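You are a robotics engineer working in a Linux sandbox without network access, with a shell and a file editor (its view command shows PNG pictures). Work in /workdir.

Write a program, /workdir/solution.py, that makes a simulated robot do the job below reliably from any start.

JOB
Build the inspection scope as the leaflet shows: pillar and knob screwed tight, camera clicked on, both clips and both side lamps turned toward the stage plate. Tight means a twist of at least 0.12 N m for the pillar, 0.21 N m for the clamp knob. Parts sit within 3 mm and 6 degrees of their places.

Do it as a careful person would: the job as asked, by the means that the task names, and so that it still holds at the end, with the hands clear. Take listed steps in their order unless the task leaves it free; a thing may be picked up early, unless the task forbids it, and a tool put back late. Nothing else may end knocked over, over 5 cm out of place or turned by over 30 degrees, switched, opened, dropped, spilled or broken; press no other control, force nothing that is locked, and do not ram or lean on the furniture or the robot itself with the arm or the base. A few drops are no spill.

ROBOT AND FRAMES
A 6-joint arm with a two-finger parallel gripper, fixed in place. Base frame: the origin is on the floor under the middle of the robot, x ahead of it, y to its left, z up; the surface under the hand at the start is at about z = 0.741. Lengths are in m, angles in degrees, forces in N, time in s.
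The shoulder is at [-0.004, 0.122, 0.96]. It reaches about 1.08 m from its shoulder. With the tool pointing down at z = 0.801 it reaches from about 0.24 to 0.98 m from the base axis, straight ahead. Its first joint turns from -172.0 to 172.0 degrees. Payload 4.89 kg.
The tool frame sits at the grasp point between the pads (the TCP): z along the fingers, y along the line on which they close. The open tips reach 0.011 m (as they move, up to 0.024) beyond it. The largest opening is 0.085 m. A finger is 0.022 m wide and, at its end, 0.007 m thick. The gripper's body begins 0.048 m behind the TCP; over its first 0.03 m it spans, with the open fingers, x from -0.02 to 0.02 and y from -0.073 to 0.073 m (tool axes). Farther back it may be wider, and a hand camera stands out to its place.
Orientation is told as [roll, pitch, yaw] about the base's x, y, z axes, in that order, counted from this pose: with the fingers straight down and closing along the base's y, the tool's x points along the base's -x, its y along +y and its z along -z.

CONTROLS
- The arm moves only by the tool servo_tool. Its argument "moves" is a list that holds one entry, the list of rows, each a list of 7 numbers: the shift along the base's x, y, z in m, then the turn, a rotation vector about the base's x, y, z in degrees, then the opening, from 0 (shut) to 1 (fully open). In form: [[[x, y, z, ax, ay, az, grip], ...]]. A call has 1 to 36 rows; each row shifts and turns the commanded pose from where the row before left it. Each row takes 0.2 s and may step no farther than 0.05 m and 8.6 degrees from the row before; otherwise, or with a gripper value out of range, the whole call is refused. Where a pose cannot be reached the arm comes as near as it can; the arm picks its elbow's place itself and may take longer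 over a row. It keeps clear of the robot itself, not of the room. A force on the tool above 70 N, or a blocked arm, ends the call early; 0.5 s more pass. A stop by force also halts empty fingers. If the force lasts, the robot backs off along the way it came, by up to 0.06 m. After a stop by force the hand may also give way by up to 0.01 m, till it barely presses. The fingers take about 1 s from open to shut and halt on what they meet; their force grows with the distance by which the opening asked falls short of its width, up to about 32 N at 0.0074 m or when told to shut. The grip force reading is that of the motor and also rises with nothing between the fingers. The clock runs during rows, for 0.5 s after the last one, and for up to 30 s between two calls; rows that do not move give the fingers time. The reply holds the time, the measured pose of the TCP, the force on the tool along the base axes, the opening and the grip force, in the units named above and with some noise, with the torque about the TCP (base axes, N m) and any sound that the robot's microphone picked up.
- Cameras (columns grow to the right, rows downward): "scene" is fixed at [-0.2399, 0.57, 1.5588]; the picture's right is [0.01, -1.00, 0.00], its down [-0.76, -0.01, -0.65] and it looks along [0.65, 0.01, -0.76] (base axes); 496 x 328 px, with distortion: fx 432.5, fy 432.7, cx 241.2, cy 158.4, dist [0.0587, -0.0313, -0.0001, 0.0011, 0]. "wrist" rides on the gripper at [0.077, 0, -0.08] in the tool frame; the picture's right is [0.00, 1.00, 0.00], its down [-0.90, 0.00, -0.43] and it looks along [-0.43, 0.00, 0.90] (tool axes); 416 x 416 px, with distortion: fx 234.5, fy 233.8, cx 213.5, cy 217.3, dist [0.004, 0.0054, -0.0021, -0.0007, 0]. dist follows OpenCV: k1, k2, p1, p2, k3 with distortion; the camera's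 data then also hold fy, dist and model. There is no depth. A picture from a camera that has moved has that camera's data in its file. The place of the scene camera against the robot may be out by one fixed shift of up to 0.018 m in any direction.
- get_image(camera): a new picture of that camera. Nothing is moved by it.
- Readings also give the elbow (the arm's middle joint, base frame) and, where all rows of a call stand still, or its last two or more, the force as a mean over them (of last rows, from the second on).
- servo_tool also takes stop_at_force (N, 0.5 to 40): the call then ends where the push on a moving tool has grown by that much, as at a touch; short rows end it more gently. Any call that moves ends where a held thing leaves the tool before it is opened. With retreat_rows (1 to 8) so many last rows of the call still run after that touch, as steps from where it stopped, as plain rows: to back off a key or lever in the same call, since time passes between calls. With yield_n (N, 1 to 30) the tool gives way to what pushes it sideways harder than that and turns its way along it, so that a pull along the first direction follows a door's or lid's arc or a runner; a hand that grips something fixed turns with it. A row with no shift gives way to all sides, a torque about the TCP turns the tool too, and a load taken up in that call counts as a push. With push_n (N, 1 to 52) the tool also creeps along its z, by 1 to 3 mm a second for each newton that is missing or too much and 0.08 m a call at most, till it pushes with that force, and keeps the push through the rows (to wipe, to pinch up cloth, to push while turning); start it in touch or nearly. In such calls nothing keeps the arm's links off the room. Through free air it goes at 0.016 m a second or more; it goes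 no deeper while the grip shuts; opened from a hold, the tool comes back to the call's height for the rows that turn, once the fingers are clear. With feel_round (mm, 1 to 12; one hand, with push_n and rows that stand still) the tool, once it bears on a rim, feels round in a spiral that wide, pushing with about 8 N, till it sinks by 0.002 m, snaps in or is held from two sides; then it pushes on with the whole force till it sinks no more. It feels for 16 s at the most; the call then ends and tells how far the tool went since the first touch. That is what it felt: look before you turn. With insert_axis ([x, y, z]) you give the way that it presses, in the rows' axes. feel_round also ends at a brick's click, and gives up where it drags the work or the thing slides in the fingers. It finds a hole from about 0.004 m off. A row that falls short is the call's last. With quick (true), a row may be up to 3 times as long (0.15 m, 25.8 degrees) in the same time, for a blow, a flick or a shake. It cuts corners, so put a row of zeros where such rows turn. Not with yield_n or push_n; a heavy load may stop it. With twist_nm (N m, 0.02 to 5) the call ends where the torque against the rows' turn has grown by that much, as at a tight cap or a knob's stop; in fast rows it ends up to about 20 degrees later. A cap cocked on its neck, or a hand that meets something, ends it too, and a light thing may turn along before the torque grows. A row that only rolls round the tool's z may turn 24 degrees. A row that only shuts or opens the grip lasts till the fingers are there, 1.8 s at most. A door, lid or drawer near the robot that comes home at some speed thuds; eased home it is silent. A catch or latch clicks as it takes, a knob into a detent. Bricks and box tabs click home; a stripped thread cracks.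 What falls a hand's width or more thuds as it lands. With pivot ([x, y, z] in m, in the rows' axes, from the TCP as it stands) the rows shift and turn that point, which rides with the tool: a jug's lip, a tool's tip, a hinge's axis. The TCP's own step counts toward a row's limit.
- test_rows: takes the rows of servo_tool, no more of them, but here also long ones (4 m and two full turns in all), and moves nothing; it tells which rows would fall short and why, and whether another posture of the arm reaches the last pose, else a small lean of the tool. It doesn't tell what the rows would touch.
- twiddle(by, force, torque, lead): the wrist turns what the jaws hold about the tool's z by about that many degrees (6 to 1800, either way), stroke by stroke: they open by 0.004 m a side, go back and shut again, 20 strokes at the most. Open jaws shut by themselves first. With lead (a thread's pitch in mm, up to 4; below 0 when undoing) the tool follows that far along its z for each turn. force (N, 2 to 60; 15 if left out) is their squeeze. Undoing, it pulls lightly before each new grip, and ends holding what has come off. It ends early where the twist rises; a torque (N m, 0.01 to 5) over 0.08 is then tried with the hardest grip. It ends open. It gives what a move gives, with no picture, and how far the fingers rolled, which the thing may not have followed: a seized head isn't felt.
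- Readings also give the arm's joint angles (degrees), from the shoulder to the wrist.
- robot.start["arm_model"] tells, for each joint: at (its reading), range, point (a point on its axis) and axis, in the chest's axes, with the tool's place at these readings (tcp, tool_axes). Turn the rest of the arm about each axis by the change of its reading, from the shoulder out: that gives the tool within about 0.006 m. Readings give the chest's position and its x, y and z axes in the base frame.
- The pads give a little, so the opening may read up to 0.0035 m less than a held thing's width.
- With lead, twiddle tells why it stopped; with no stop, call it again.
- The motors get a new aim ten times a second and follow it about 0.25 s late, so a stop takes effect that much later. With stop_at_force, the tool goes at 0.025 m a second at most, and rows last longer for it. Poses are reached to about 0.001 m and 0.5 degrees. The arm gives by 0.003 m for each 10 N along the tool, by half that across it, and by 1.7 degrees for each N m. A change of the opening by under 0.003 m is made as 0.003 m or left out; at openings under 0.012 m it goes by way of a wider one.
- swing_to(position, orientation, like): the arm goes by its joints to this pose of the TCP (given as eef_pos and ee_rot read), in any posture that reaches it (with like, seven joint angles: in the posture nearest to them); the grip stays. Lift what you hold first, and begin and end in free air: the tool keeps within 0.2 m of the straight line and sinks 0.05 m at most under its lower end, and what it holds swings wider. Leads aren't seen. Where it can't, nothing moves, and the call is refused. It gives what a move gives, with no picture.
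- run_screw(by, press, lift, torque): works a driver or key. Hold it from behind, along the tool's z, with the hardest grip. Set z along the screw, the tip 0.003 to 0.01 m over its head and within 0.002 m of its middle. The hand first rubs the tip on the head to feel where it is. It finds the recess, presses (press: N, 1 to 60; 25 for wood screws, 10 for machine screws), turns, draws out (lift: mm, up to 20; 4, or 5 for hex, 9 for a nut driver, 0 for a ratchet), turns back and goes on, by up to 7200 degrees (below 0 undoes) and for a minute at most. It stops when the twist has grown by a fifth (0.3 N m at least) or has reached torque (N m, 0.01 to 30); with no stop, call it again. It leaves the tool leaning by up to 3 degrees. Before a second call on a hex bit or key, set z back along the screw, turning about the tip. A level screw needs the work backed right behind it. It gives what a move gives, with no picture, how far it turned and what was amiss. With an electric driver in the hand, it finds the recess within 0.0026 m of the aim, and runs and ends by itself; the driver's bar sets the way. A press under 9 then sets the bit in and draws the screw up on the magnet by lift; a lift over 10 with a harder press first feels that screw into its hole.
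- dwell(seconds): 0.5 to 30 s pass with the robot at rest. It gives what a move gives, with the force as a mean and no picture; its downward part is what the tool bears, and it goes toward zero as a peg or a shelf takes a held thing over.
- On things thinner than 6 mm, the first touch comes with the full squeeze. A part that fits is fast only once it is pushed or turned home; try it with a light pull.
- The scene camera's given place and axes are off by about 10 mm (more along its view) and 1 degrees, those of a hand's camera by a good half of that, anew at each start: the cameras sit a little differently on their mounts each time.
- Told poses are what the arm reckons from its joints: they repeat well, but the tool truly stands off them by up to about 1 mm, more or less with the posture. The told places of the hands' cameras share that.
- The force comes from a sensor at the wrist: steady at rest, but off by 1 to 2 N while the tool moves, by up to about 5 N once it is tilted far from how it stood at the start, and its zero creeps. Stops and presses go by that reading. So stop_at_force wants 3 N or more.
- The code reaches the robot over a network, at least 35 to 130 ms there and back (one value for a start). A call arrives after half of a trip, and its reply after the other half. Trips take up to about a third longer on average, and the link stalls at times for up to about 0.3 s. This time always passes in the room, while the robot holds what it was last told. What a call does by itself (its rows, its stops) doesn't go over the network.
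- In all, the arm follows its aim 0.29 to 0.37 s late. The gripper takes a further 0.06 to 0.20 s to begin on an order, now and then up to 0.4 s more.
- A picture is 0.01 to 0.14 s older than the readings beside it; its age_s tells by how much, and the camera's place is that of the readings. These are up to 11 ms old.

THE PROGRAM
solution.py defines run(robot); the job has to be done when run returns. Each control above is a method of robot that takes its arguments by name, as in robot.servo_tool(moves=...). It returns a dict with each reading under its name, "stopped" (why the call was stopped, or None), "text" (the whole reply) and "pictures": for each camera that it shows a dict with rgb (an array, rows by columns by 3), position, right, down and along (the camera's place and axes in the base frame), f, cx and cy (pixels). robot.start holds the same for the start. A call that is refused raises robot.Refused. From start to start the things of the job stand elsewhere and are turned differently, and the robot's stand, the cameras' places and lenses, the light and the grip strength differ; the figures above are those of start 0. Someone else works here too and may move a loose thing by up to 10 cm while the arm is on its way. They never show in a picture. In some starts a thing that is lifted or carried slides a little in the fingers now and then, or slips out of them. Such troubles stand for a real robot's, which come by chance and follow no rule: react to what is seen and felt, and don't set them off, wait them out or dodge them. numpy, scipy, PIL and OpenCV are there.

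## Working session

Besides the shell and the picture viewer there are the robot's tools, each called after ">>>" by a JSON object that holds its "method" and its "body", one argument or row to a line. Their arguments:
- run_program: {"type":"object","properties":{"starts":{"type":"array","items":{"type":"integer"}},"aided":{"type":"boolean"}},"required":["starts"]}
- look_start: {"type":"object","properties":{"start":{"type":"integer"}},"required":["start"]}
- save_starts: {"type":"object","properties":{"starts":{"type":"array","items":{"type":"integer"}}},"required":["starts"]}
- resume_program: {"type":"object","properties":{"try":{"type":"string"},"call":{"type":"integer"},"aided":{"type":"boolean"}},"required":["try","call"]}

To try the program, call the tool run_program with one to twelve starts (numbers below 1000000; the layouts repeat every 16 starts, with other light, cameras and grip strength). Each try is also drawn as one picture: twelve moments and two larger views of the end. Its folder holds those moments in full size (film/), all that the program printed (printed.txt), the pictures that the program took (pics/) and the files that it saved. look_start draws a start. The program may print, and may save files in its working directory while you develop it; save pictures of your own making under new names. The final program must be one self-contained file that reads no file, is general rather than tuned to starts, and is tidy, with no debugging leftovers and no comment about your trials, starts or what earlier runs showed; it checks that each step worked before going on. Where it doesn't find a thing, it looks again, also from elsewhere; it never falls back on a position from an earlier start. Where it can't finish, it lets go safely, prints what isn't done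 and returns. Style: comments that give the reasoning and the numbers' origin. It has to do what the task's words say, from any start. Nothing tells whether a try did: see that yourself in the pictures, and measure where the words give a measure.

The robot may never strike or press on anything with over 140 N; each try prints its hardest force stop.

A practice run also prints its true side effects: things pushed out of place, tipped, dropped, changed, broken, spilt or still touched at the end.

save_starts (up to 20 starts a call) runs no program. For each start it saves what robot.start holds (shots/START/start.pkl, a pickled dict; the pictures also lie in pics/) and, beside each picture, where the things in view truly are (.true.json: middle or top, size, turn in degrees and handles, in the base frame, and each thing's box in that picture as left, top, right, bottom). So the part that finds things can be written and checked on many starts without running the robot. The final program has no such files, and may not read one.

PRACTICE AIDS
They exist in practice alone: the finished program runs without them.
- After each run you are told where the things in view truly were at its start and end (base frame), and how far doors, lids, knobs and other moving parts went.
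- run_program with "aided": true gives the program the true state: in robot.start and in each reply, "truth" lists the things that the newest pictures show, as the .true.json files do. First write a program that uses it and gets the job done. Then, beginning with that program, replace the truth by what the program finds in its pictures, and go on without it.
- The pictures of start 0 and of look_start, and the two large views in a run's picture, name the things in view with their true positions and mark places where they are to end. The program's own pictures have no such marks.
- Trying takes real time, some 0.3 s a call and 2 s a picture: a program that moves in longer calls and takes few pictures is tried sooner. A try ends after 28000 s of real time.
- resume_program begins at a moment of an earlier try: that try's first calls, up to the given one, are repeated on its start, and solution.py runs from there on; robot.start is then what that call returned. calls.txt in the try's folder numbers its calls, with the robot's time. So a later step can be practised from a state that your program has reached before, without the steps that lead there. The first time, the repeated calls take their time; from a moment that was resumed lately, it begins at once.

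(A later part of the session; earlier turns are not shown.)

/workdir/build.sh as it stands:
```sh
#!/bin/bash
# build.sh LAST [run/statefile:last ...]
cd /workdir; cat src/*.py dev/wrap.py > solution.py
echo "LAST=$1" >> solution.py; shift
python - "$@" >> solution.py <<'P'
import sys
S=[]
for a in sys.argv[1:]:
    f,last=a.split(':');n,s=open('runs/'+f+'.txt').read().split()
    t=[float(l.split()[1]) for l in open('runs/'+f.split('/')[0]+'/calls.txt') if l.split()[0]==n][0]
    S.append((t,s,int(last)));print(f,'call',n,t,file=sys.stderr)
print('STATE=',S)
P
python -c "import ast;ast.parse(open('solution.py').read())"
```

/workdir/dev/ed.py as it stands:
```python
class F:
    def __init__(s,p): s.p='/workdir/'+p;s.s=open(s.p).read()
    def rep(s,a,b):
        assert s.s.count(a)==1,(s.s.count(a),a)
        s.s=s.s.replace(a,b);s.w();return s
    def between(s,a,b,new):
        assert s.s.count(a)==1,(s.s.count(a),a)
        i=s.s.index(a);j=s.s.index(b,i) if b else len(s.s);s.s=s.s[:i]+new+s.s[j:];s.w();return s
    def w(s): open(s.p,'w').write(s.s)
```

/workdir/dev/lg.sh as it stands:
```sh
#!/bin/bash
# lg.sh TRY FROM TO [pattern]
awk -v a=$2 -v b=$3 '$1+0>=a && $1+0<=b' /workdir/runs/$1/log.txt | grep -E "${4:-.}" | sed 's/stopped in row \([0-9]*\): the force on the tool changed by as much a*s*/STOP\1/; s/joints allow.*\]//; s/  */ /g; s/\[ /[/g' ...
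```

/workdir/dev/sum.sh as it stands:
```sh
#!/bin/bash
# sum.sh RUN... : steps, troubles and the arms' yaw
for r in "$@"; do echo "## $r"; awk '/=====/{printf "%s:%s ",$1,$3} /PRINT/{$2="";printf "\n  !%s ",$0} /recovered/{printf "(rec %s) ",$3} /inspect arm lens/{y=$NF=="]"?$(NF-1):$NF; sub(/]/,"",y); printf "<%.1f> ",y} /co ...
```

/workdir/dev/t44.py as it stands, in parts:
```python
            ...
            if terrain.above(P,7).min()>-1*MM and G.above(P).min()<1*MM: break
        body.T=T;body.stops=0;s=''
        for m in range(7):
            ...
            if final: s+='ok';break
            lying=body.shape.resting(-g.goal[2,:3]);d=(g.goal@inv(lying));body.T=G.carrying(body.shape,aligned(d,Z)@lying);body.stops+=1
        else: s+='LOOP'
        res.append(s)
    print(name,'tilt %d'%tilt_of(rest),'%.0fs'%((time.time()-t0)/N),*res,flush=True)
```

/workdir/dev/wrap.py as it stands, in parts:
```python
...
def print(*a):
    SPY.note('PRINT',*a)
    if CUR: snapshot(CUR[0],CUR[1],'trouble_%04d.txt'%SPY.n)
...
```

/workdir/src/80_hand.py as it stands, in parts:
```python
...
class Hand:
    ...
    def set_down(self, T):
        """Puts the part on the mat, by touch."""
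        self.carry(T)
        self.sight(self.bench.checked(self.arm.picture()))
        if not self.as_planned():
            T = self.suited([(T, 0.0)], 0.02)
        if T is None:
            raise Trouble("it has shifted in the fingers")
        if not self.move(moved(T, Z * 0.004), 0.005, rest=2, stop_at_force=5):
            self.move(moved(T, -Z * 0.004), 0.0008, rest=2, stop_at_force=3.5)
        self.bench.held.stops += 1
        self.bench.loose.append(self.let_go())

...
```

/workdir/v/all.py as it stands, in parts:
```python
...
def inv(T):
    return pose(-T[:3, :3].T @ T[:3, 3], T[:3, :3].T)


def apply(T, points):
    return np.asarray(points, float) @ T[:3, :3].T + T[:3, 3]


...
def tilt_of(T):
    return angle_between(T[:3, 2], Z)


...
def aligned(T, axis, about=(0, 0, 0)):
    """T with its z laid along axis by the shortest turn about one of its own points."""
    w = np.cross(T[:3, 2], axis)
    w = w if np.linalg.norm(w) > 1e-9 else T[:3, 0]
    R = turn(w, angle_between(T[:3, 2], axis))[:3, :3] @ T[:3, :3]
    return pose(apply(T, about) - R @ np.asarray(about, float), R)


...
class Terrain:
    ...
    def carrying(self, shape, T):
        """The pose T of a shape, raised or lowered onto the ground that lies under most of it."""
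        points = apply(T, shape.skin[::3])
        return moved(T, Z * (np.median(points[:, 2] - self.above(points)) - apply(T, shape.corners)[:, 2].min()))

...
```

>>> {"method": "resume_program", "body": {
  "try": "028_start36",
  "call": 442
}}

```text
start 36: the program ran to its end; ended at 1375 s after 147 calls; force stops 0; side effects: none; picture: runs/031_start36/film.png
truly, at the start (base frame, m): scope base middle [0.466, 0.631, 0.76], turned -41.0 degrees; stage plate middle [0.3, 0.673, 0.746], turned -19.0 degrees; stage clip middle [0.565, 0.559, 0.752], turned -111.0 degrees; side lamp middle [0.527, 0.3, 0.753], turned -54.0 degrees; stage clip middle [0.325, 0.647, 0.748], turned -116.0 degrees; side lamp middle [0.869, 0.519, 0.749], turned -149.0 degrees; guide rod middle [0.71, 0.486, 0.813], turned -45.0 degrees; long sleeve middle [0.739, 0.563, 0.772], turned 135.0 degrees; short sleeve middle [0.563, 0.76, 0.757], turned 113.0 degrees; ring lamp middle [0.411, 0.828, 0.751], turned -44.0 degrees; lens arm middle [0.303, 0.879, 0.753], turned -75.0 degrees; top washer middle [0.607, 0.293, 0.757], turned -45.0 degrees; zoom lens middle [0.353, 0.502, 0.789], turned -69.0 degrees; camera adapter middle [0.7, 0.601, 0.762], turned 168.0 degrees; pillar middle [0.755, 0.441, 0.821], turned -45.0 degrees; clamp knob middle [0.394, 0.451, 0.755], turned -45.0 degrees
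truly, at the end (base frame, m): scope base middle [0.466, 0.631, 0.76], turned -41.0 degrees; stage plate middle [0.452, 0.615, 0.76], turned -112.0 degrees; stage clip middle [0.477, 0.592, 0.767], turned 139.0 degrees; side lamp middle [0.527, 0.3, 0.753], turned -54.0 degrees; stage clip middle [0.426, 0.638, 0.767], turned -39.0 degrees; guide rod middle [0.524, 0.697, 0.822], turned 33.0 degrees; long sleeve middle [0.504, 0.675, 0.786], turned 177.0 degrees; short sleeve middle [0.563, 0.76, 0.757], turned 113.0 degrees; ring lamp middle [0.411, 0.828, 0.751], turned -44.0 degrees; lens arm middle [0.303, 0.879, 0.753], turned -75.0 degrees; top washer middle [0.607, 0.293, 0.757], turned -45.0 degrees; zoom lens middle [0.353, 0.502, 0.789], turned -69.0 degrees; camera adapter middle [0.7, 0.601, 0.762], turned 168.0 degrees; pillar middle [0.505, 0.675, 0.83], turned -90.0 degrees; clamp knob middle [0.394, 0.451, 0.755], turned -45.0 degrees; video camera middle [0.636, 0.486, 0.77], turned 132.0 degrees
```

```bash
cd /workdir; dev/lg.sh 029_start39 0 9999 'plan|examine|PRINT|conf|recov|heard|left' 120; echo;  dev/lg.sh 030_start35 0 9999 'plan|examine|PRINT|conf|recov|heard|left|arm lens' 120; echo; dev/lg.sh 031_start36 0 9999 'plan|examine|PRINT|conf|recov|heard|left' 120
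```

```text
379 examine clip True 0.56 [-0.49 -0.49 0.89 0.16 0.25 1.09] tilt 154 [-305. -101. 6.]
379 plan clip 4.3 lean 43/50 False [6. 0. 10.]
400 examine clip True 0.73 [15.15 -0.53 -18.2 0.31 -44.98 -0.65] tilt 14 [-263. -167. 8.]
400 plan clip 0.9 lean 13/0 True [0. 0. 9.5]
425 confirm clip True 0.67 [1.12 0.39 -0.47 1.1 -2.54 -0.13]

418 examine knob False 0.01 [1.18 -1.46 -0.58 0.61 0.1 -3.44] tilt 0 [207. -161. 18.]
418 PRINT knob: things have moved
430 examine knob True 0.62 [0.17 0.15 0.13 0.34 -0.24 2.49] tilt 180 [238. -111. 18.]
430 recovered knob
436 examine knob True 0.61 [-0.12 0.1 -0.15 -0.11 0.11 0.3 ] tilt 180 [238. -111. 18.]
436 plan knob 4.6 lean 45/45 False [6. -0. 16.5]
458 examine knob True 0.54 [0.47 0.06 0.75 0.14 -0.2 4.97] tilt 180 [-291. -110. 13.]
458 plan knob 5.0 lean 44/45 False [6. -0. 16.5]
480 examine knob True 0.55 [0.89 0.47 0.45 0.43 0.08 -5.65] tilt 90 [-220. -116. 15.]
480 plan knob 9.4 lean 30/60 True [3.98 0.39 17.5 ]
686 confirm knob True 0.47 [0.2 0.27 0.26 1.07 -0.18 105.68]
690 inspect arm lens arm 0.54 [0.5 0.39 -0.39 -0.27 0.27 -8.57]
710 inspect arm lens arm 0.65 [0.2 0.61 -0.04 -0. 0.43 -6.91]
726 inspect arm lens arm 0.55 [0.65 0.61 -0.33 -0.09 -0.24 1.07]
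744 inspect arm lens arm 0.64 [0.05 0.45 -0.13 -0.11 0.28 -0.07]
764 inspect arm lens arm 0.55 [0.49 0.41 -0.24 -0.01 -0.22 2.46]
780 inspect arm lens arm 0.63 [0.16 0.5 -0.07 -0.08 0.29 1.59]
798 inspect arm lens arm 0.64 [0.23 0.23 -0.14 0.04 0.43 -0.71]

445 confirm clip False 0.34 [-106.76 -47.64 45.64 -28.52 109.12 -108.24]
461 examine clip True 0.27 [0.15 0.12 -0.28 -3.1 3.23 -1.47] tilt 90 [-171. -190. 4.]
469 examine clip False 0.17 [44.01 -0.9 3.29 -4.84 -3.85 176.3 ] tilt 90 [-361. -310. 5.]
477 examine clip False 0.19 [-1.92 5.3 0.19 -1.72 2.7 0.34] tilt 90 [-132. -308. -4.]
485 examine clip False 0.16 [13.54 -9.54 0.75 5.43 -6.61 -175.74] tilt 90 [-54. -308. -4.]
493 examine clip False 0.22 [-2.43 0.77 1.44 17.55 -2.49 2.44] tilt 112 [-114. -310. 3.]
498 examine clip False 0.11 [2.33 12.99 22.13 169.83 -28.61 -19.19] tilt 14 [-14. -27. 22.]
498 recovered clip
508 examine clip True 0.27 [-0.08 -0.06 0.25 -0.08 -0.25 -0.03] tilt 90 [-171. -191. 4.]
508 plan clip 4.0 lean 0/0 False [0.09 3. 20. ]
533 examine clip True 0.34 [-0.53 -2.69 -1.24 -29.42 0.68 0.24] tilt 90 [-115. -253. 5.]
533 plan clip 3.5 lean 0/0 False [0.1 3. 20. ]
558 examine clip True 0.30 [-0.19 0.08 -0.55 0.18 -0.23 0.15] tilt 90 [-189. -220. 4.]
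558 plan clip 9.8 lean 65/24 True [-0.22 -6. 9. ]
589 confirm clip True 0.51 [0.34 0.41 -0.79 -0.06 -1.4 1.78]
```

```bash
cd /workdir && python - <<'E'
exec(open('dev/ed.py').read())
f=F('src/80_hand.py')
f.rep('''        self.bench.held.stops += 1
''','''        self.bench.held.stops += tilt_of(self.grasp.start) < 135      # turning it over is no detour
''')
f=F('dev/t44.py')
f.rep("body.T=G.carrying(body.shape,aligned(d,Z)@lying);body.stops+=1","body.stops+=tilt_of(body.T)<135;body.T=G.carrying(body.shape,aligned(d,Z)@lying)")
E
(timeout 200 python dev/t44.py rod,pillar 8 > v/r1.txt 2>&1 &) ; timeout 200 python dev/t44.py "long sleeve,short sleeve,knob" 8 > v/r2.txt 2>&1; cat v/r1.txt v/r2.txt
```

```text
rod tilt 90 6s X X X 90>90>ok 90>90>ok 90>90>ok 90>90>ok 90>90>ok
```

```bash
cd /workdir; pgrep -af t44; cat v/r1.txt v/r2.txt; grep -n "stops" src/*.py
```

```text
rod tilt 90 6s X X X 90>90>ok 90>90>ok 90>90>ok 90>90>ok 90>90>ok
src/40_fit.py:69:        self.stops = self.misses = 0    # how often it was put down on its way, and how often a grasp missed it
src/70_grasp.py:220:    if price < (4 if straight else 5.5) + 4 * body.stops:
src/80_hand.py:173:        self.bench.held.stops += tilt_of(self.grasp.start) < 135      # turning it over is no detour
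```

```bash
cd /workdir && cat > v/dump.py <<'E'
import faulthandler,sys
faulthandler.dump_traceback_later(40,exit=True)
sys.argv=['x']+sys.argv[1:]
exec(open('/workdir/dev/t44.py').read().replace("body.T=T;body.stops=0;s=''","body.T=T;body.stops=0;s='';print('placed',run,round(time.time()-t0),flush=True)"))
E
(python v/dump.py pillar 8 > v/r1.txt 2>&1 &); python v/dump.py "long sleeve" 8 > v/r2.txt 2>&1; sleep 2; cat v/r1.txt v/r2.txt
```

```text
placed 028_start56 0
placed 028_start48 1
placed 028_start60 3
placed 028_start43 7
Timeout (0:00:40)!
Thread 0x00007f18c5330780 (most recent call first):
  <invalid frame>
placed 028_start56 0
placed 028_start48 1
placed 028_start60 1
Timeout (0:00:40)!
Thread 0x00007f99220fb780 (most recent call first):
  File "<string>", line 1002 in _above
  File "<string>", line 1006 in above
  File "<string>", line 1018 in clears
  File "<string>", line 1714 in crowding
  File "<string>", line 1783 in choose_grasp
  File "<string>", line 1847 in plan_move
  File "<string>", line 20 in <module>
  File "/workdir/v/dump.py", line 4 in <module>
```

```bash
cd /workdir && cat src/*.py > v/all.py; python dev/undef.py v/all.py | grep -v "unused local"; ./build.sh 16; tail -2 solution.py; cat > v/bg.py <<'E'
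import sys
sys.argv=['x']+sys.argv[1:]
exec(open('/workdir/dev/t44.py').read().replace("body.T=T;body.stops=0;s=''","body.T=T;body.stops=0;s='';t1=time.time()").replace("res.append(s)","res.append(s);print(name,run,np.round(apply(inv(B.mat),body.middle)*1000),s,round(time.time()-t1),flush=True)"))
E
OMP_NUM_THREADS=1 nohup timeout 1500 nice -n 19 python v/bg.py "long sleeve,pillar,short sleeve" 5 > v/r1.txt 2>&1 &
```

```text
undefined SPY strokes
unused globals ['run']
unused attrs set() {'__init__'}
LAST=16
STATE= []
```

>>> {"method": "run_program", "body": {
  "starts": [47,50,51,52,53,54,55,57,58]
}}

```text
start 47: the program ran to its end; ended at 1971 s after 786 calls; force stops 0; side effects: none; picture: runs/032_start47/film.png
truly, at the start (base frame, m): scope base middle [0.365, 0.676, 0.76], turned 132.0 degrees; stage plate middle [0.124, 0.831, 0.746], turned -42.0 degrees; side lamp middle [0.563, 0.71, 0.749], turned 31.0 degrees; stage clip middle [0.474, 0.345, 0.75], turned 12.0 degrees; side lamp middle [0.349, 0.449, 0.748], turned -64.0 degrees; guide rod middle [0.639, 0.557, 0.813], turned -45.0 degrees; long sleeve middle [0.526, 0.777, 0.772], turned 35.0 degrees; short sleeve middle [0.525, 0.287, 0.757], turned 1.0 degrees; ring lamp middle [0.271, 0.801, 0.751], turned -50.0 degrees; lens arm middle [0.199, 0.922, 0.753], turned -166.0 degrees; top washer middle [0.536, 0.363, 0.757], turned -45.0 degrees; zoom lens middle [0.102, 0.741, 0.789], turned -26.0 degrees; camera adapter middle [0.564, 0.559, 0.767], turned -21.0 degrees; pillar middle [0.684, 0.512, 0.821], turned -45.0 degrees; clamp knob middle [0.708, 0.624, 0.755], turned -79.0 degrees; video camera middle [0.624, 0.488, 0.77], turned 55.0 degrees
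truly, at the end (base frame, m): scope base middle [0.365, 0.675, 0.76], turned 132.0 degrees; stage plate middle [0.381, 0.69, 0.76], turned 12.0 degrees; stage clip middle [0.404, 0.664, 0.767], turned 132.0 degrees; side lamp middle [0.313, 0.706, 0.793], turned -14.0 degrees; stage clip middle [0.358, 0.716, 0.767], turned -48.0 degrees; side lamp middle [0.392, 0.621, 0.793], turned 97.0 degrees; guide rod middle [0.3, 0.616, 0.822], turned -89.0 degrees; long sleeve middle [0.322, 0.636, 0.786], turned 146.0 degrees; short sleeve middle [0.322, 0.636, 0.849], turned -97.0 degrees; ring lamp middle [0.351, 0.662, 0.825], turned 131.0 degrees; lens arm middle [0.347, 0.658, 0.875], turned 131.0 degrees; top washer middle [0.322, 0.636, 0.889], turned 141.0 degrees; zoom lens middle [0.382, 0.689, 0.884], turned 82.0 degrees; camera adapter middle [0.382, 0.688, 0.933], turned -129.0 degrees; clamp knob middle [0.322, 0.636, 0.905], turned 70.0 degrees; video camera middle [0.382, 0.689, 0.973], turned 132.0 degrees

start 50: the program ran to its end; ended at 2188 s after 899 calls; force stops 0; side effects: none; picture: runs/032_start50/film.png
truly, at the start (base frame, m): scope base middle [0.511, 0.671, 0.76], turned -45.0 degrees; stage plate middle [0.343, 0.877, 0.746], turned 138.0 degrees; stage clip middle [0.749, 0.319, 0.745], turned 63.0 degrees; side lamp middle [0.691, 0.26, 0.747], turned 104.0 degrees; stage clip middle [0.348, 0.512, 0.75], turned 148.0 degrees; side lamp middle [0.765, 0.386, 0.753], turned 19.0 degrees; guide rod middle [0.745, 0.522, 0.813], turned -45.0 degrees; long sleeve middle [0.623, 0.392, 0.777], turned 114.0 degrees; short sleeve middle [0.898, 0.632, 0.757], turned -20.0 degrees; ring lamp middle [0.424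, 0.925, 0.751], turned 42.0 degrees; lens arm middle [0.182, 0.807, 0.753], turned 160.0 degrees; top washer middle [0.642, 0.328, 0.757], turned -45.0 degrees; zoom lens middle [0.411, 0.76, 0.789], turned -79.0 degrees; camera adapter middle [0.552, 0.334, 0.758], turned -45.0 degrees; pillar middle [0.791, 0.477, 0.821], turned -45.0 degrees; clamp knob middle [0.478, 0.389, 0.755], turned 115.0 degrees
truly, at the end (base frame, m): scope base middle [0.511, 0.672, 0.76], turned -45.0 degrees; stage plate middle [0.495, 0.657, 0.76], turned -19.0 degrees; stage clip middle [0.47, 0.68, 0.767], turned -46.0 degrees; side lamp middle [0.564, 0.643, 0.793], turned 168.0 degrees; stage clip middle [0.52, 0.632, 0.767], turned 135.0 degrees; side lamp middle [0.482, 0.724, 0.793], turned -78.0 degrees; guide rod middle [0.573, 0.734, 0.822], turned -65.0 degrees; long sleeve middle [0.552, 0.713, 0.786], turned 118.0 degrees; short sleeve middle [0.552, 0.712, 0.849], turned -58.0 degrees; ring lamp middle [0.524, 0.685, 0.825], turned -45.0 degrees; lens arm middle [0.528, 0.689, 0.875], turned -46.0 degrees; top washer middle [0.552, 0.713, 0.889], turned 163.0 degrees; zoom lens middle [0.494, 0.657, 0.884], turned -115.0 degrees; camera adapter middle [0.494, 0.657, 0.933], turned 109.0 degrees; clamp knob middle [0.552, 0.712, 0.905], turned -51.0 degrees; video camera middle [0.494, 0.657, 0.972], turned -46.0 degrees

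start 51: the program ran to its end; ended at 1926 s after 781 calls; force stops 0; side effects: none; picture: runs/032_start51/film.png
truly, at the start (base frame, m): scope base middle [0.544, 0.559, 0.76], turned -45.0 degrees; stage plate middle [0.386, 0.823, 0.746], turned 17.0 degrees; stage clip middle [0.583, 0.205, 0.748], turned 49.0 degrees; side lamp middle [0.349, 0.571, 0.749], turned -122.0 degrees; stage clip middle [0.701, 0.653, 0.75], turned 78.0 degrees; side lamp middle [0.781, 0.294, 0.754], turned 85.0 degrees; guide rod middle [0.798, 0.391, 0.813], turned -52.0 degrees; long sleeve middle [0.74, 0.607, 0.772], turned 35.0 degrees; short sleeve middle [0.449, 0.359, 0.757], turned -50.0 degrees; ring lamp middle [0.474, 0.69, 0.751], turned -49.0 degrees; lens arm middle [0.271, 0.755, 0.753], turned -134.0 degrees; top washer middle [0.673, 0.211, 0.757], turned -52.0 degrees; zoom lens middle [0.267, 0.637, 0.789], turned -157.0 degrees; camera adapter middle [0.892, 0.391, 0.758], turned -55.0 degrees; pillar middle [0.838, 0.341, 0.821], turned -52.0 degrees; clamp knob middle [0.649, 0.354, 0.761], turned 35.0 degrees
truly, at the end (base frame, m): scope base middle [0.544, 0.559, 0.76], turned -45.0 degrees; stage plate middle [0.529, 0.543, 0.76], turned -168.0 degrees; stage clip middle [0.553, 0.519, 0.767], turned 135.0 degrees; side lamp middle [0.597, 0.531, 0.793], turned 168.0 degrees; stage clip middle [0.504, 0.568, 0.767], turned -45.0 degrees; side lamp middle [0.515, 0.612, 0.793], turned -80.0 degrees; guide rod middle [0.607, 0.621, 0.822], turned 43.0 degrees; long sleeve middle [0.585, 0.6, 0.786], turned 11.0 degrees; short sleeve middle [0.585, 0.6, 0.849], turned 80.0 degrees; ring lamp middle [0.557, 0.573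, 0.825], turned -46.0 degrees; lens arm middle [0.562, 0.577, 0.875], turned -45.0 degrees; top washer middle [0.586, 0.6, 0.889], turned 128.0 degrees; zoom lens middle [0.529, 0.544, 0.884], turned -110.0 degrees; camera adapter middle [0.529, 0.544, 0.933], turned 99.0 degrees; clamp knob middle [0.585, 0.6, 0.905], turned -107.0 degrees; video camera middle [0.529, 0.544, 0.972], turned -45.0 degrees

start 52: the program ran to its end; ended at 2142 s after 881 calls; force stops 0; side effects: none; picture: runs/032_start52/film.png
truly, at the start (base frame, m): scope base middle [0.466, 0.631, 0.76], turned -41.0 degrees; stage plate middle [0.3, 0.674, 0.746], turned -19.0 degrees; stage clip middle [0.564, 0.559, 0.752], turned -111.0 degrees; side lamp middle [0.527, 0.301, 0.753], turned -54.0 degrees; stage clip middle [0.325, 0.647, 0.748], turned -116.0 degrees; side lamp middle [0.869, 0.519, 0.749], turned -149.0 degrees; guide rod middle [0.71, 0.487, 0.813], turned -45.0 degrees; long sleeve middle [0.739, 0.563, 0.772], turned 135.0 degrees; short sleeve middle [0.563, 0.76, 0.757], turned 113.0 degrees; ring lamp middle [0.411, 0.829, 0.751], turned -44.0 degrees; lens arm middle [0.303, 0.879, 0.753], turned -75.0 degrees; top washer middle [0.607, 0.293, 0.757], turned -45.0 degrees; zoom lens middle [0.353, 0.502, 0.789], turned -69.0 degrees; camera adapter middle [0.699, 0.601, 0.762], turned 168.0 degrees; pillar middle [0.755, 0.442, 0.821], turned -45.0 degrees; clamp knob middle [0.394, 0.451, 0.755], turned -45.0 degrees
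truly, at the end (base frame, m): scope base middle [0.466, 0.632, 0.76], turned -41.0 degrees; stage plate middle [0.452, 0.616, 0.76], turned 77.0 degrees; side lamp middle [0.433, 0.683, 0.793], turned -74.0 degrees; stage clip middle [0.425, 0.638, 0.767], turned -43.0 degrees; guide rod middle [0.524, 0.698, 0.822], turned 18.0 degrees; long sleeve middle [0.504, 0.675, 0.786], turned 66.0 degrees; short sleeve middle [0.504, 0.675, 0.849], turned 131.0 degrees; ring lamp middle [0.478, 0.647, 0.825], turned -42.0 degrees; lens arm middle [0.482, 0.65, 0.875], turned -41.0 degrees; top washer middle [0.504, 0.676, 0.889], turned 19.0 degrees; zoom lens middle [0.452, 0.615, 0.884], turned -103.0 degrees; camera adapter middle [0.452, 0.614, 0.933], turned -31.0 degrees; clamp knob middle [0.504, 0.675, 0.905], turned 159.0 degrees; video camera middle [0.452, 0.614, 0.973], turned -41.0 degrees

start 53: the program ran to its end; ended at 1989 s after 819 calls; force stops 0; side effects: none; picture: runs/032_start53/film.png
truly, at the start (base frame, m): scope base middle [0.365, 0.653, 0.76], turned -45.0 degrees; stage plate middle [0.212, 0.56, 0.746], turned 91.0 degrees; stage clip middle [0.479, 0.272, 0.75], turned -173.0 degrees; side lamp middle [0.529, 0.444, 0.754], turned 53.0 degrees; stage clip middle [0.609, 0.34, 0.755], turned -29.0 degrees; side lamp middle [0.392, 0.367, 0.749], turned 29.0 degrees; guide rod middle [0.66, 0.478, 0.813], turned -49.0 degrees; long sleeve middle [0.293, 0.81, 0.772], turned 50.0 degrees; short sleeve middle [0.59, 0.661, 0.757], turned 160.0 degrees; ring lamp middle [0.18, 0.771, 0.751], turned 47.0 degrees; lens arm middle [0.355, 0.931, 0.753], turned 127.0 degrees; top washer middle [0.544, 0.292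, 0.757], turned -49.0 degrees; zoom lens middle [0.125, 0.646, 0.789], turned -149.0 degrees; camera adapter middle [0.601, 0.5, 0.767], turned -103.0 degrees; pillar middle [0.702, 0.43, 0.821], turned -49.0 degrees; clamp knob middle [0.755, 0.543, 0.755], turned -150.0 degrees
truly, at the end (base frame, m): scope base middle [0.366, 0.653, 0.76], turned -45.0 degrees; stage plate middle [0.35, 0.637, 0.76], turned 39.0 degrees; stage clip middle [0.374, 0.613, 0.767], turned 135.0 degrees; side lamp middle [0.338, 0.706, 0.793], turned -77.0 degrees; stage clip middle [0.325, 0.662, 0.767], turned -45.0 degrees; guide rod middle [0.428, 0.715, 0.822], turned 63.0 degrees; long sleeve middle [0.407, 0.694, 0.786], turned 158.0 degrees; short sleeve middle [0.407, 0.694, 0.849], turned -148.0 degrees; ring lamp middle [0.379, 0.667, 0.825], turned -46.0 degrees; lens arm middle [0.383, 0.67, 0.875], turned -45.0 degrees; top washer middle [0.408, 0.694, 0.889], turned 134.0 degrees; zoom lens middle [0.35, 0.638, 0.884], turned -90.0 degrees; camera adapter middle [0.35, 0.637, 0.933], turned -31.0 degrees; clamp knob middle [0.407, 0.694, 0.905], turned 133.0 degrees; video camera middle [0.35, 0.637, 0.972], turned -46.0 degrees

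start 54: the program ran to its end; ended at 1760 s after 691 calls; force stops 0; side effects: none; picture: runs/032_start54/film.png
truly, at the start (base frame, m): scope base middle [0.534, 0.539, 0.76], turned -43.0 degrees; stage plate middle [0.251, 0.673, 0.746], turned -171.0 degrees; stage clip middle [0.7, 0.588, 0.75], turned -125.0 degrees; side lamp middle [0.693, 0.419, 0.754], turned 70.0 degrees; stage clip middle [0.831, 0.261, 0.748], turned 29.0 degrees; side lamp middle [0.507, 0.306, 0.749], turned -163.0 degrees; guide rod middle [0.781, 0.416, 0.813], turned -45.0 degrees; long sleeve middle [0.758, 0.375, 0.777], turned 159.0 degrees; short sleeve middle [0.76, 0.196, 0.756], turned -59.0 degrees; ring lamp middle [0.479, 0.711, 0.751], turned -45.0 degrees; lens arm middle [0.394, 0.859, 0.753], turned 17.0 degrees; top washer middle [0.677, 0.222, 0.757], turned -45.0 degrees; zoom lens middle [0.37, 0.477, 0.789], turned -28.0 degrees; camera adapter middle [0.464, 0.397, 0.762], turned 112.0 degrees; pillar middle [0.826, 0.371, 0.821], turned -45.0 degrees; clamp knob middle [0.684, 0.133, 0.755], turned 111.0 degrees
truly, at the end (base frame, m): scope base middle [0.534, 0.539, 0.76], turned -42.0 degrees; stage plate middle [0.519, 0.522, 0.76], turned -3.0 degrees; stage clip middle [0.544, 0.499, 0.767], turned 138.0 degrees; stage clip middle [0.493, 0.546, 0.767], turned -42.0 degrees; side lamp middle [0.502, 0.59, 0.793], turned -79.0 degrees; guide rod middle [0.593, 0.604, 0.822], turned -82.0 degrees; long sleeve middle [0.573, 0.581, 0.786], turned 158.0 degrees; short sleeve middle [0.573, 0.582, 0.849], turned -10.0 degrees; ring lamp middle [0.546, 0.553, 0.825], turned -43.0 degrees; lens arm middle [0.551, 0.557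, 0.875], turned -42.0 degrees; top washer middle [0.574, 0.582, 0.889], turned 125.0 degrees; zoom lens middle [0.52, 0.522, 0.884], turned 107.0 degrees; camera adapter middle [0.521, 0.522, 0.933], turned 74.0 degrees; clamp knob middle [0.573, 0.582, 0.905], turned 78.0 degrees; video camera middle [0.521, 0.522, 0.973], turned -42.0 degrees

start 55: the program ran to its end; ended at 1751 s after 734 calls; force stops 0; side effects: none; picture: runs/032_start55/film.png
truly, at the start (base frame, m): scope base middle [0.75, 0.014, 0.76], turned -90.0 degrees; stage plate middle [0.778, 0.279, 0.746], turned 98.0 degrees; stage clip middle [0.522, -0.114, 0.75], turned 67.0 degrees; side lamp middle [0.897, -0.11, 0.749], turned 69.0 degrees; stage clip middle [0.575, -0.053, 0.75], turned 146.0 degrees; side lamp middle [0.73, -0.255, 0.754], turned -134.0 degrees; guide rod middle [0.796, -0.258, 0.813], turned -90.0 degrees; long sleeve middle [0.494, -0.3, 0.772], turned 97.0 degrees; short sleeve middle [0.624, -0.201, 0.762], turned -1.0 degrees; ring lamp middle [0.753, 0.186, 0.751], turned -86.0 degrees; lens arm middle [0.571, 0.355, 0.753], turned 75.0 degrees; top washer middle [0.586, -0.322, 0.757], turned -90.0 degrees; zoom lens middle [0.614, 0.176, 0.789], turned -22.0 degrees; camera adapter middle [0.958, -0.306, 0.762], turned -77.0 degrees; pillar middle [0.796, -0.322, 0.821], turned -90.0 degrees; clamp knob middle [0.729, -0.396, 0.755], turned 50.0 degrees
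truly, at the end (base frame, m): scope base middle [0.75, 0.014, 0.76], turned -89.0 degrees; stage plate middle [0.728, 0.014, 0.76], turned -55.0 degrees; stage clip middle [0.728, 0.049, 0.767], turned -89.0 degrees; side lamp middle [0.766, 0.072, 0.793], turned -125.0 degrees; stage clip middle [0.728, -0.021, 0.767], turned 91.0 degrees; side lamp middle [0.768, -0.043, 0.793], turned 123.0 degrees; guide rod middle [0.838, 0.015, 0.822], turned 152.0 degrees; long sleeve middle [0.808, 0.015, 0.786], turned -125.0 degrees; short sleeve middle [0.808, 0.015, 0.849], turned 8.0 degrees; ring lamp middle [0.769, 0.015, 0.825], turned -90.0 degrees; lens arm middle [0.775, 0.014, 0.875], turned -90.0 degrees; top washer middle [0.809, 0.015, 0.889], turned 68.0 degrees; zoom lens middle [0.729, 0.014, 0.884], turned -37.0 degrees; camera adapter middle [0.728, 0.014, 0.933], turned -42.0 degrees; clamp knob middle [0.808, 0.015, 0.905], turned -88.0 degrees; video camera middle [0.728, 0.014, 0.972], turned -90.0 degrees

start 57: the program ran to its end; ended at 1890 s after 745 calls; force stops 0; side effects: none; picture: runs/032_start57/film.png
truly, at the start (base frame, m): scope base middle [0.509, 0.523, 0.76], turned -45.0 degrees; stage plate middle [0.207, 0.622, 0.746], turned 71.0 degrees; stage clip middle [0.361, 0.37, 0.75], turned -143.0 degrees; side lamp middle [0.271, 0.589, 0.749], turned 114.0 degrees; stage clip middle [0.527, 0.242, 0.75], turned -5.0 degrees; side lamp middle [0.432, 0.372, 0.749], turned 146.0 degrees; guide rod middle [0.76, 0.382, 0.813], turned -41.0 degrees; long sleeve middle [0.697, 0.434, 0.777], turned -81.0 degrees; short sleeve middle [0.835, 0.431, 0.757], turned 167.0 degrees; ring lamp middle [0.406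, 0.669, 0.751], turned -19.0 degrees; lens arm middle [0.316, 0.832, 0.753], turned -84.0 degrees; zoom lens middle [0.289, 0.476, 0.789], turned -80.0 degrees; camera adapter middle [0.522, 0.289, 0.767], turned -75.0 degrees; pillar middle [0.809, 0.34, 0.821], turned -41.0 degrees; clamp knob middle [0.714, 0.322, 0.76], turned -170.0 degrees; video camera middle [0.629, 0.643, 0.765], turned -58.0 degrees
truly, at the end (base frame, m): scope base middle [0.509, 0.524, 0.76], turned -45.0 degrees; stage plate middle [0.493, 0.508, 0.76], turned 101.0 degrees; stage clip middle [0.468, 0.533, 0.767], turned -45.0 degrees; side lamp middle [0.48, 0.575, 0.792], turned -81.0 degrees; guide rod middle [0.571, 0.586, 0.822], turned -162.0 degrees; long sleeve middle [0.55, 0.565, 0.786], turned 7.0 degrees; short sleeve middle [0.55, 0.565, 0.849], turned 177.0 degrees; ring lamp middle [0.522, 0.538, 0.825], turned -46.0 degrees; lens arm middle [0.526, 0.541, 0.875], turned -45.0 degrees; top washer middle [0.55, 0.565, 0.889], turned 44.0 degrees; zoom lens middle [0.493, 0.508, 0.884], turned -92.0 degrees; camera adapter middle [0.494, 0.508, 0.933], turned 88.0 degrees; clamp knob middle [0.55, 0.565, 0.905], turned 77.0 degrees; video camera middle [0.494, 0.508, 0.972], turned -45.0 degrees

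start 58: the program ran to its end; ended at 2011 s after 807 calls; force stops 0; side effects: none; picture: runs/032_start58/film.png
truly, at the start (base frame, m): scope base middle [0.488, 0.695, 0.76], turned -41.0 degrees; stage plate middle [0.292, 0.633, 0.746], turned 101.0 degrees; stage clip middle [0.472, 0.376, 0.749], turned -158.0 degrees; side lamp middle [0.68, 0.346, 0.749], turned 142.0 degrees; stage clip middle [0.444, 0.48, 0.752], turned 10.0 degrees; side lamp middle [0.691, 0.652, 0.752], turned 75.0 degrees; guide rod middle [0.71, 0.557, 0.813], turned -45.0 degrees; long sleeve middle [0.722, 0.439, 0.777], turned 108.0 degrees; short sleeve middle [0.649, 0.543, 0.762], turned 68.0 degrees; ring lamp middle [0.349, 0.792, 0.751], turned -50.0 degrees; lens arm middle [0.315, 0.92, 0.753], turned -26.0 degrees; top washer middle [0.607, 0.364, 0.757], turned -45.0 degrees; zoom lens middle [0.197, 0.769, 0.789], turned 103.0 degrees; camera adapter middle [0.373, 0.543, 0.762], turned -174.0 degrees; pillar middle [0.755, 0.512, 0.821], turned -45.0 degrees; clamp knob middle [0.602, 0.487, 0.76], turned 131.0 degrees
truly, at the end (base frame, m): scope base middle [0.488, 0.695, 0.76], turned -41.0 degrees; stage plate middle [0.473, 0.678, 0.76], turned -143.0 degrees; side lamp middle [0.456, 0.744, 0.792], turned -77.0 degrees; stage clip middle [0.447, 0.702, 0.767], turned -41.0 degrees; guide rod middle [0.546, 0.761, 0.822], turned -19.0 degrees; long sleeve middle [0.526, 0.738, 0.786], turned -159.0 degrees; short sleeve middle [0.526, 0.738, 0.849], turned -57.0 degrees; ring lamp middle [0.501, 0.709, 0.825], turned -42.0 degrees; lens arm middle [0.504, 0.713, 0.875], turned -42.0 degrees; top washer middle [0.527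, 0.739, 0.889], turned -83.0 degrees; zoom lens middle [0.473, 0.679, 0.884], turned -121.0 degrees; camera adapter middle [0.473, 0.678, 0.933], turned -41.0 degrees; clamp knob middle [0.526, 0.738, 0.905], turned 142.0 degrees; video camera middle [0.473, 0.678, 0.972], turned -42.0 degrees
```

```bash
cd /workdir; pgrep -af bg.py; cat v/r1.txt; N=14 dev/sum.sh $(ls runs | grep ^032)
```

```text
long sleeve 028_start56 [-338.  -21.   15.] 90>ok 0
long sleeve 028_start48 [ 250. -317.   15.] 90>ok 0
long sleeve 028_start60 [-299. -230.   15.] 90>90>ok 405
long sleeve 028_start43 [-140. -169.   15.] 90>ok 0
long sleeve 027_start20 [-263.  -75.   15.] 90>ok 0
long sleeve tilt 90 81s 90>ok 90>ok 90>90>ok 90>ok 90>ok
pillar 028_start56 [-210. -250.   74.] 90>0>ok 1
pillar 028_start48 [  60. -235.   74.] 90>90>0>ok 3
pillar 028_start60 [-300. -230.   74.] 90>90>0>ok 3
pillar 028_start43 [-165. -110.   74.] 90>90>0>ok 3
## 032_start47
(rec base) 76:0 144:1 184:2 213:3 249:4 280:5 316:6 351:7 384:8 418:9 451:10 <-2.4> <-0.7> <1.9> <-0.9> 545:11 608:12 671:13 <-0.8> 709:14 741:15 END

## 032_start50
(rec base) 88:0 133:1 169:2 200:3 235:4 266:5 354:6 
  !371  ring lamp: stopped in row 5: the held thing left the tool; the commanded pose is now the measured one (ring unconfirmed False) (rec ring) 422:7 458:8 493:9 526:10 <-2.6> <-1.0> <1.0> <-0.7> 624:11 
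  !640  lamp: stopped in row 5: the held thing left the tool; the commanded pose is now the measured one (lamp unconfirmed 0.48) (rec lamp) 737:12 782:13 <-0.7> 820:14 856:15 END

## 032_start51
38:0 80:1 116:2 146:3 180:4 211:5 244:6 278:7 318:8 352:9 385:10 <-3.4> <-1.6> <1.6> <-0.2> 479:11 558:12 
  !574  lamp: stopped in row 6: the held thing left the tool; the commanded pose is now the measured one (lamp unconfirmed 0.50) (rec lamp) 634:13 <-0.2> 672:14 738:15 END

## 032_start52
38:0 75:1 115:2 
  !128  plate: the grasp missed 161:3 197:4 228:5 
  !234  clip: things have moved (rec clip) 
  !309  clip: the grasp missed 377:6 411:7 444:8 482:9 514:10 <-3.0> <-1.3> <1.6> <0.6> 608:11 
  !646  lamp: stopped in row 16: the held thing left the tool; the commanded pose is now the measured one (lamp unconfirmed 0.50) (rec lamp) 710:12 767:13 <0.4> 805:14 838:15 END

## 032_start53
38:0 109:1 145:2 
  !161  plate: stopped in row 10: the held thing left the tool; the commanded pose is now the measured one (plate unconfirmed 0.70) (rec plate) 205:3 240:4 271:5 309:6 343:7 375:8 410:9 443:10 
  !452  knob: things have moved (rec knob) <-4.8> <-3.2> <1.7> <-0.3> 562:11 609:12 707:13 <-0.1> 745:14 777:15 END

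## 032_start54
35:0 72:1 108:2 138:3 172:4 203:5 234:6 268:7 300:8 334:9 367:10 <-2.2> <-0.0> <1.6> <0.1> 461:11 520:12 579:13 <0.1> 618:14 650:15 END

## 032_start55
(rec base) 52:0 89:1 126:2 157:3 197:4 228:5 260:6 294:7 332:8 367:9 400:10 <-4.3> <-2.7> <1.7> <-0.4> 520:11 552:12 620:13 <-0.3> 658:14 690:15 END

## 032_start57
(rec base) 60:0 102:1 139:2 168:3 204:4 235:5 270:6 304:7 343:8 377:9 409:10 <-4.2> <-2.5> <1.2> <-0.3> 503:11 545:12 631:13 <-0.2> 669:14 702:15 END

## 032_start58
30:0 (pillar unconfirmed 0.49) (rec pillar) 104:1 140:2 169:3 204:4 235:5 266:6 300:7 332:8 
  !348  lens arm: stopped in row 5: the held thing left the tool; the commanded pose is now the measured one (lens unconfirmed False) (rec lens) 397:9 429:10 <-1.0> <0.7> <1.1> <-0.4> 523:11 
  !566  lamp: it has shifted in the fingers 636:12 694:13 <-0.4> 732:14 765:15 END
```

```bash
cd /workdir && dev/lg.sh 032_start58 30 64 . 150 | head -12; echo; N=14 dev/sum.sh 028_start60 028_start48 028_start56 028_start43; grep "inspect arm\|confirm lens \|confirm camera\|confirm adapter" runs/028_start60/log.txt | sed 's/  */ /g' | tail -14
```

```text
30 survey [7.7 -2.63 4.69 -0.07 0.01 0.47] [] [('pillar', np.float64(0.52)), ('rod', np.float64(0.53)), ('washer', np.float64(0.49)), ('camera', np.fl
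30 ===== 0 pillar t=76 cpu=26 MB=332
40 examine pillar True 0.49 [-0.12 -0.2 0.61 -0.02 -0. 51.99] tilt 0 [320. -22. 80.]
40 plan pillar 0.2 lean 0/0 True [0. 0. 106.28]
47 took pillar w20.1 [0.15 0. -0.3 0. 0.03 -0. ]
48 lift/attempt [755.1 512.2 904.3] F [0.3 -0.4 -0.5] M [8 6 0] w7.1 stopped in row 10: the held thing left the tool; the command
50 confirm pillar False 0.49 [320.91 -18.43 18.51 -0.02 0.01 42.57]

## 028_start60
(rec base) 61:0 195:1 231:2 260:3 
  !277  long sleeve: stopped in row 16: the held thing left the tool; the commanded pose is now the measured one (long unconfirmed False) (rec long) 327:4 358:5 390:6 424:7 457:8 
  !473  lens arm: stopped in row 14: the held thing left the tool; the commanded pose is now the measured one (lens unconfirmed False) (rec lens) 522:9 555:10 <-10.3> <-5.7> <1.4> <-3.2> <1.7> <4.8> <1.9> <5.2> <3.5> <-1.8> <2.5> <3.9> <-1.4> 1000:11 1062:12 1190:13 <-1.6> 1232:14 1269:15 END

## 028_start48
38:0 159:1 191:2 220:3 254:4 286:5 346:6 382:7 416:8 450:9 482:10 <-4.0> <-0.9> <1.4> <-4.2> <0.4> <5.2> <0.2> 787:11 836:12 
  !882  lamp: stopped in row 6: the held thing left the tool; the commanded pose is now the measured one (lamp unconfirmed 0.55) (rec lamp) 959:13 <0.2> 997:14 1029:15 
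  !1047  camera: stopped in row 24: the held thing left the tool; the commanded pose is now the measured one (camera unconfirmed 0.71) (rec camera) END

## 028_start56
34:0 
  !187  pillar: it doesn't go in 217:1 253:2 283:3 318:4 349:5 422:6 456:7 490:8 524:9 556:10 <-0.9> <0.6> <1.1> <-0.3> 672:11 706:12 813:13 <-0.3> 851:14 883:15 END

## 028_start43
(rec base) 56:0 97:1 136:2 (plate unconfirmed 0.60) 197:3 241:4 
  !247  clip: things have moved (rec knob) 294:5 326:6 360:7 392:8 426:9 458:10 <-4.1> <-1.6> <1.2> <0.3> 557:11 594:12 679:13 <0.3> 718:14 754:15 END

886 inspect arm ring lamp 0.54 [-0.2 -0.21 0.98 0.31 -0.12 2.24]
900 inspect arm lens arm 0.64 [-0.3 0.3 0.48 -0.01 0.12 3.51]
928 inspect arm lens arm 0.63 [-0.34 0.24 -0.41 -0.1 0.1 -1.83]
930 inspect arm ring lamp 0.54 [ 0.18 -0.1 0.19 0.09 -0.13 -0.81]
954 inspect arm lens arm 0.63 [ 0.01 0.32 -0.26 0.11 0.2 2.48]
956 inspect arm ring lamp 0.60 [-0.26 -0.1 0.05 0.04 0.27 1.33]
970 inspect arm lens arm 0.64 [-0.04 0.36 -0.39 -0.01 0.16 3.88]
998 inspect arm lens arm 0.65 [-0.43 0.38 -0.25 -0.07 0.17 -1.45]
1000 inspect arm ring lamp 0.55 [ 0.03 -0.03 0.24 0.07 -0.06 -0.65]
1194 inspect arm lens arm 0.65 [-0.29 0.33 -0.12 0.01 0.22 -1.56]
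1196 inspect arm ring lamp 0.53 [-0.02 0. 0.33 0.1 -0.05 -0.67]
1232 confirm lens True 0.56 [ 0.39 0.99 -0.32 0.26 -0.14 -149.65]
1269 confirm adapter True 0.65 [ -0.17 1.07 -0.45 0.11 -0.36 166.12]
1311 confirm camera True 0.81 [ 0.12 1.07 -1.47 0.31 0.04 -0.39]
```

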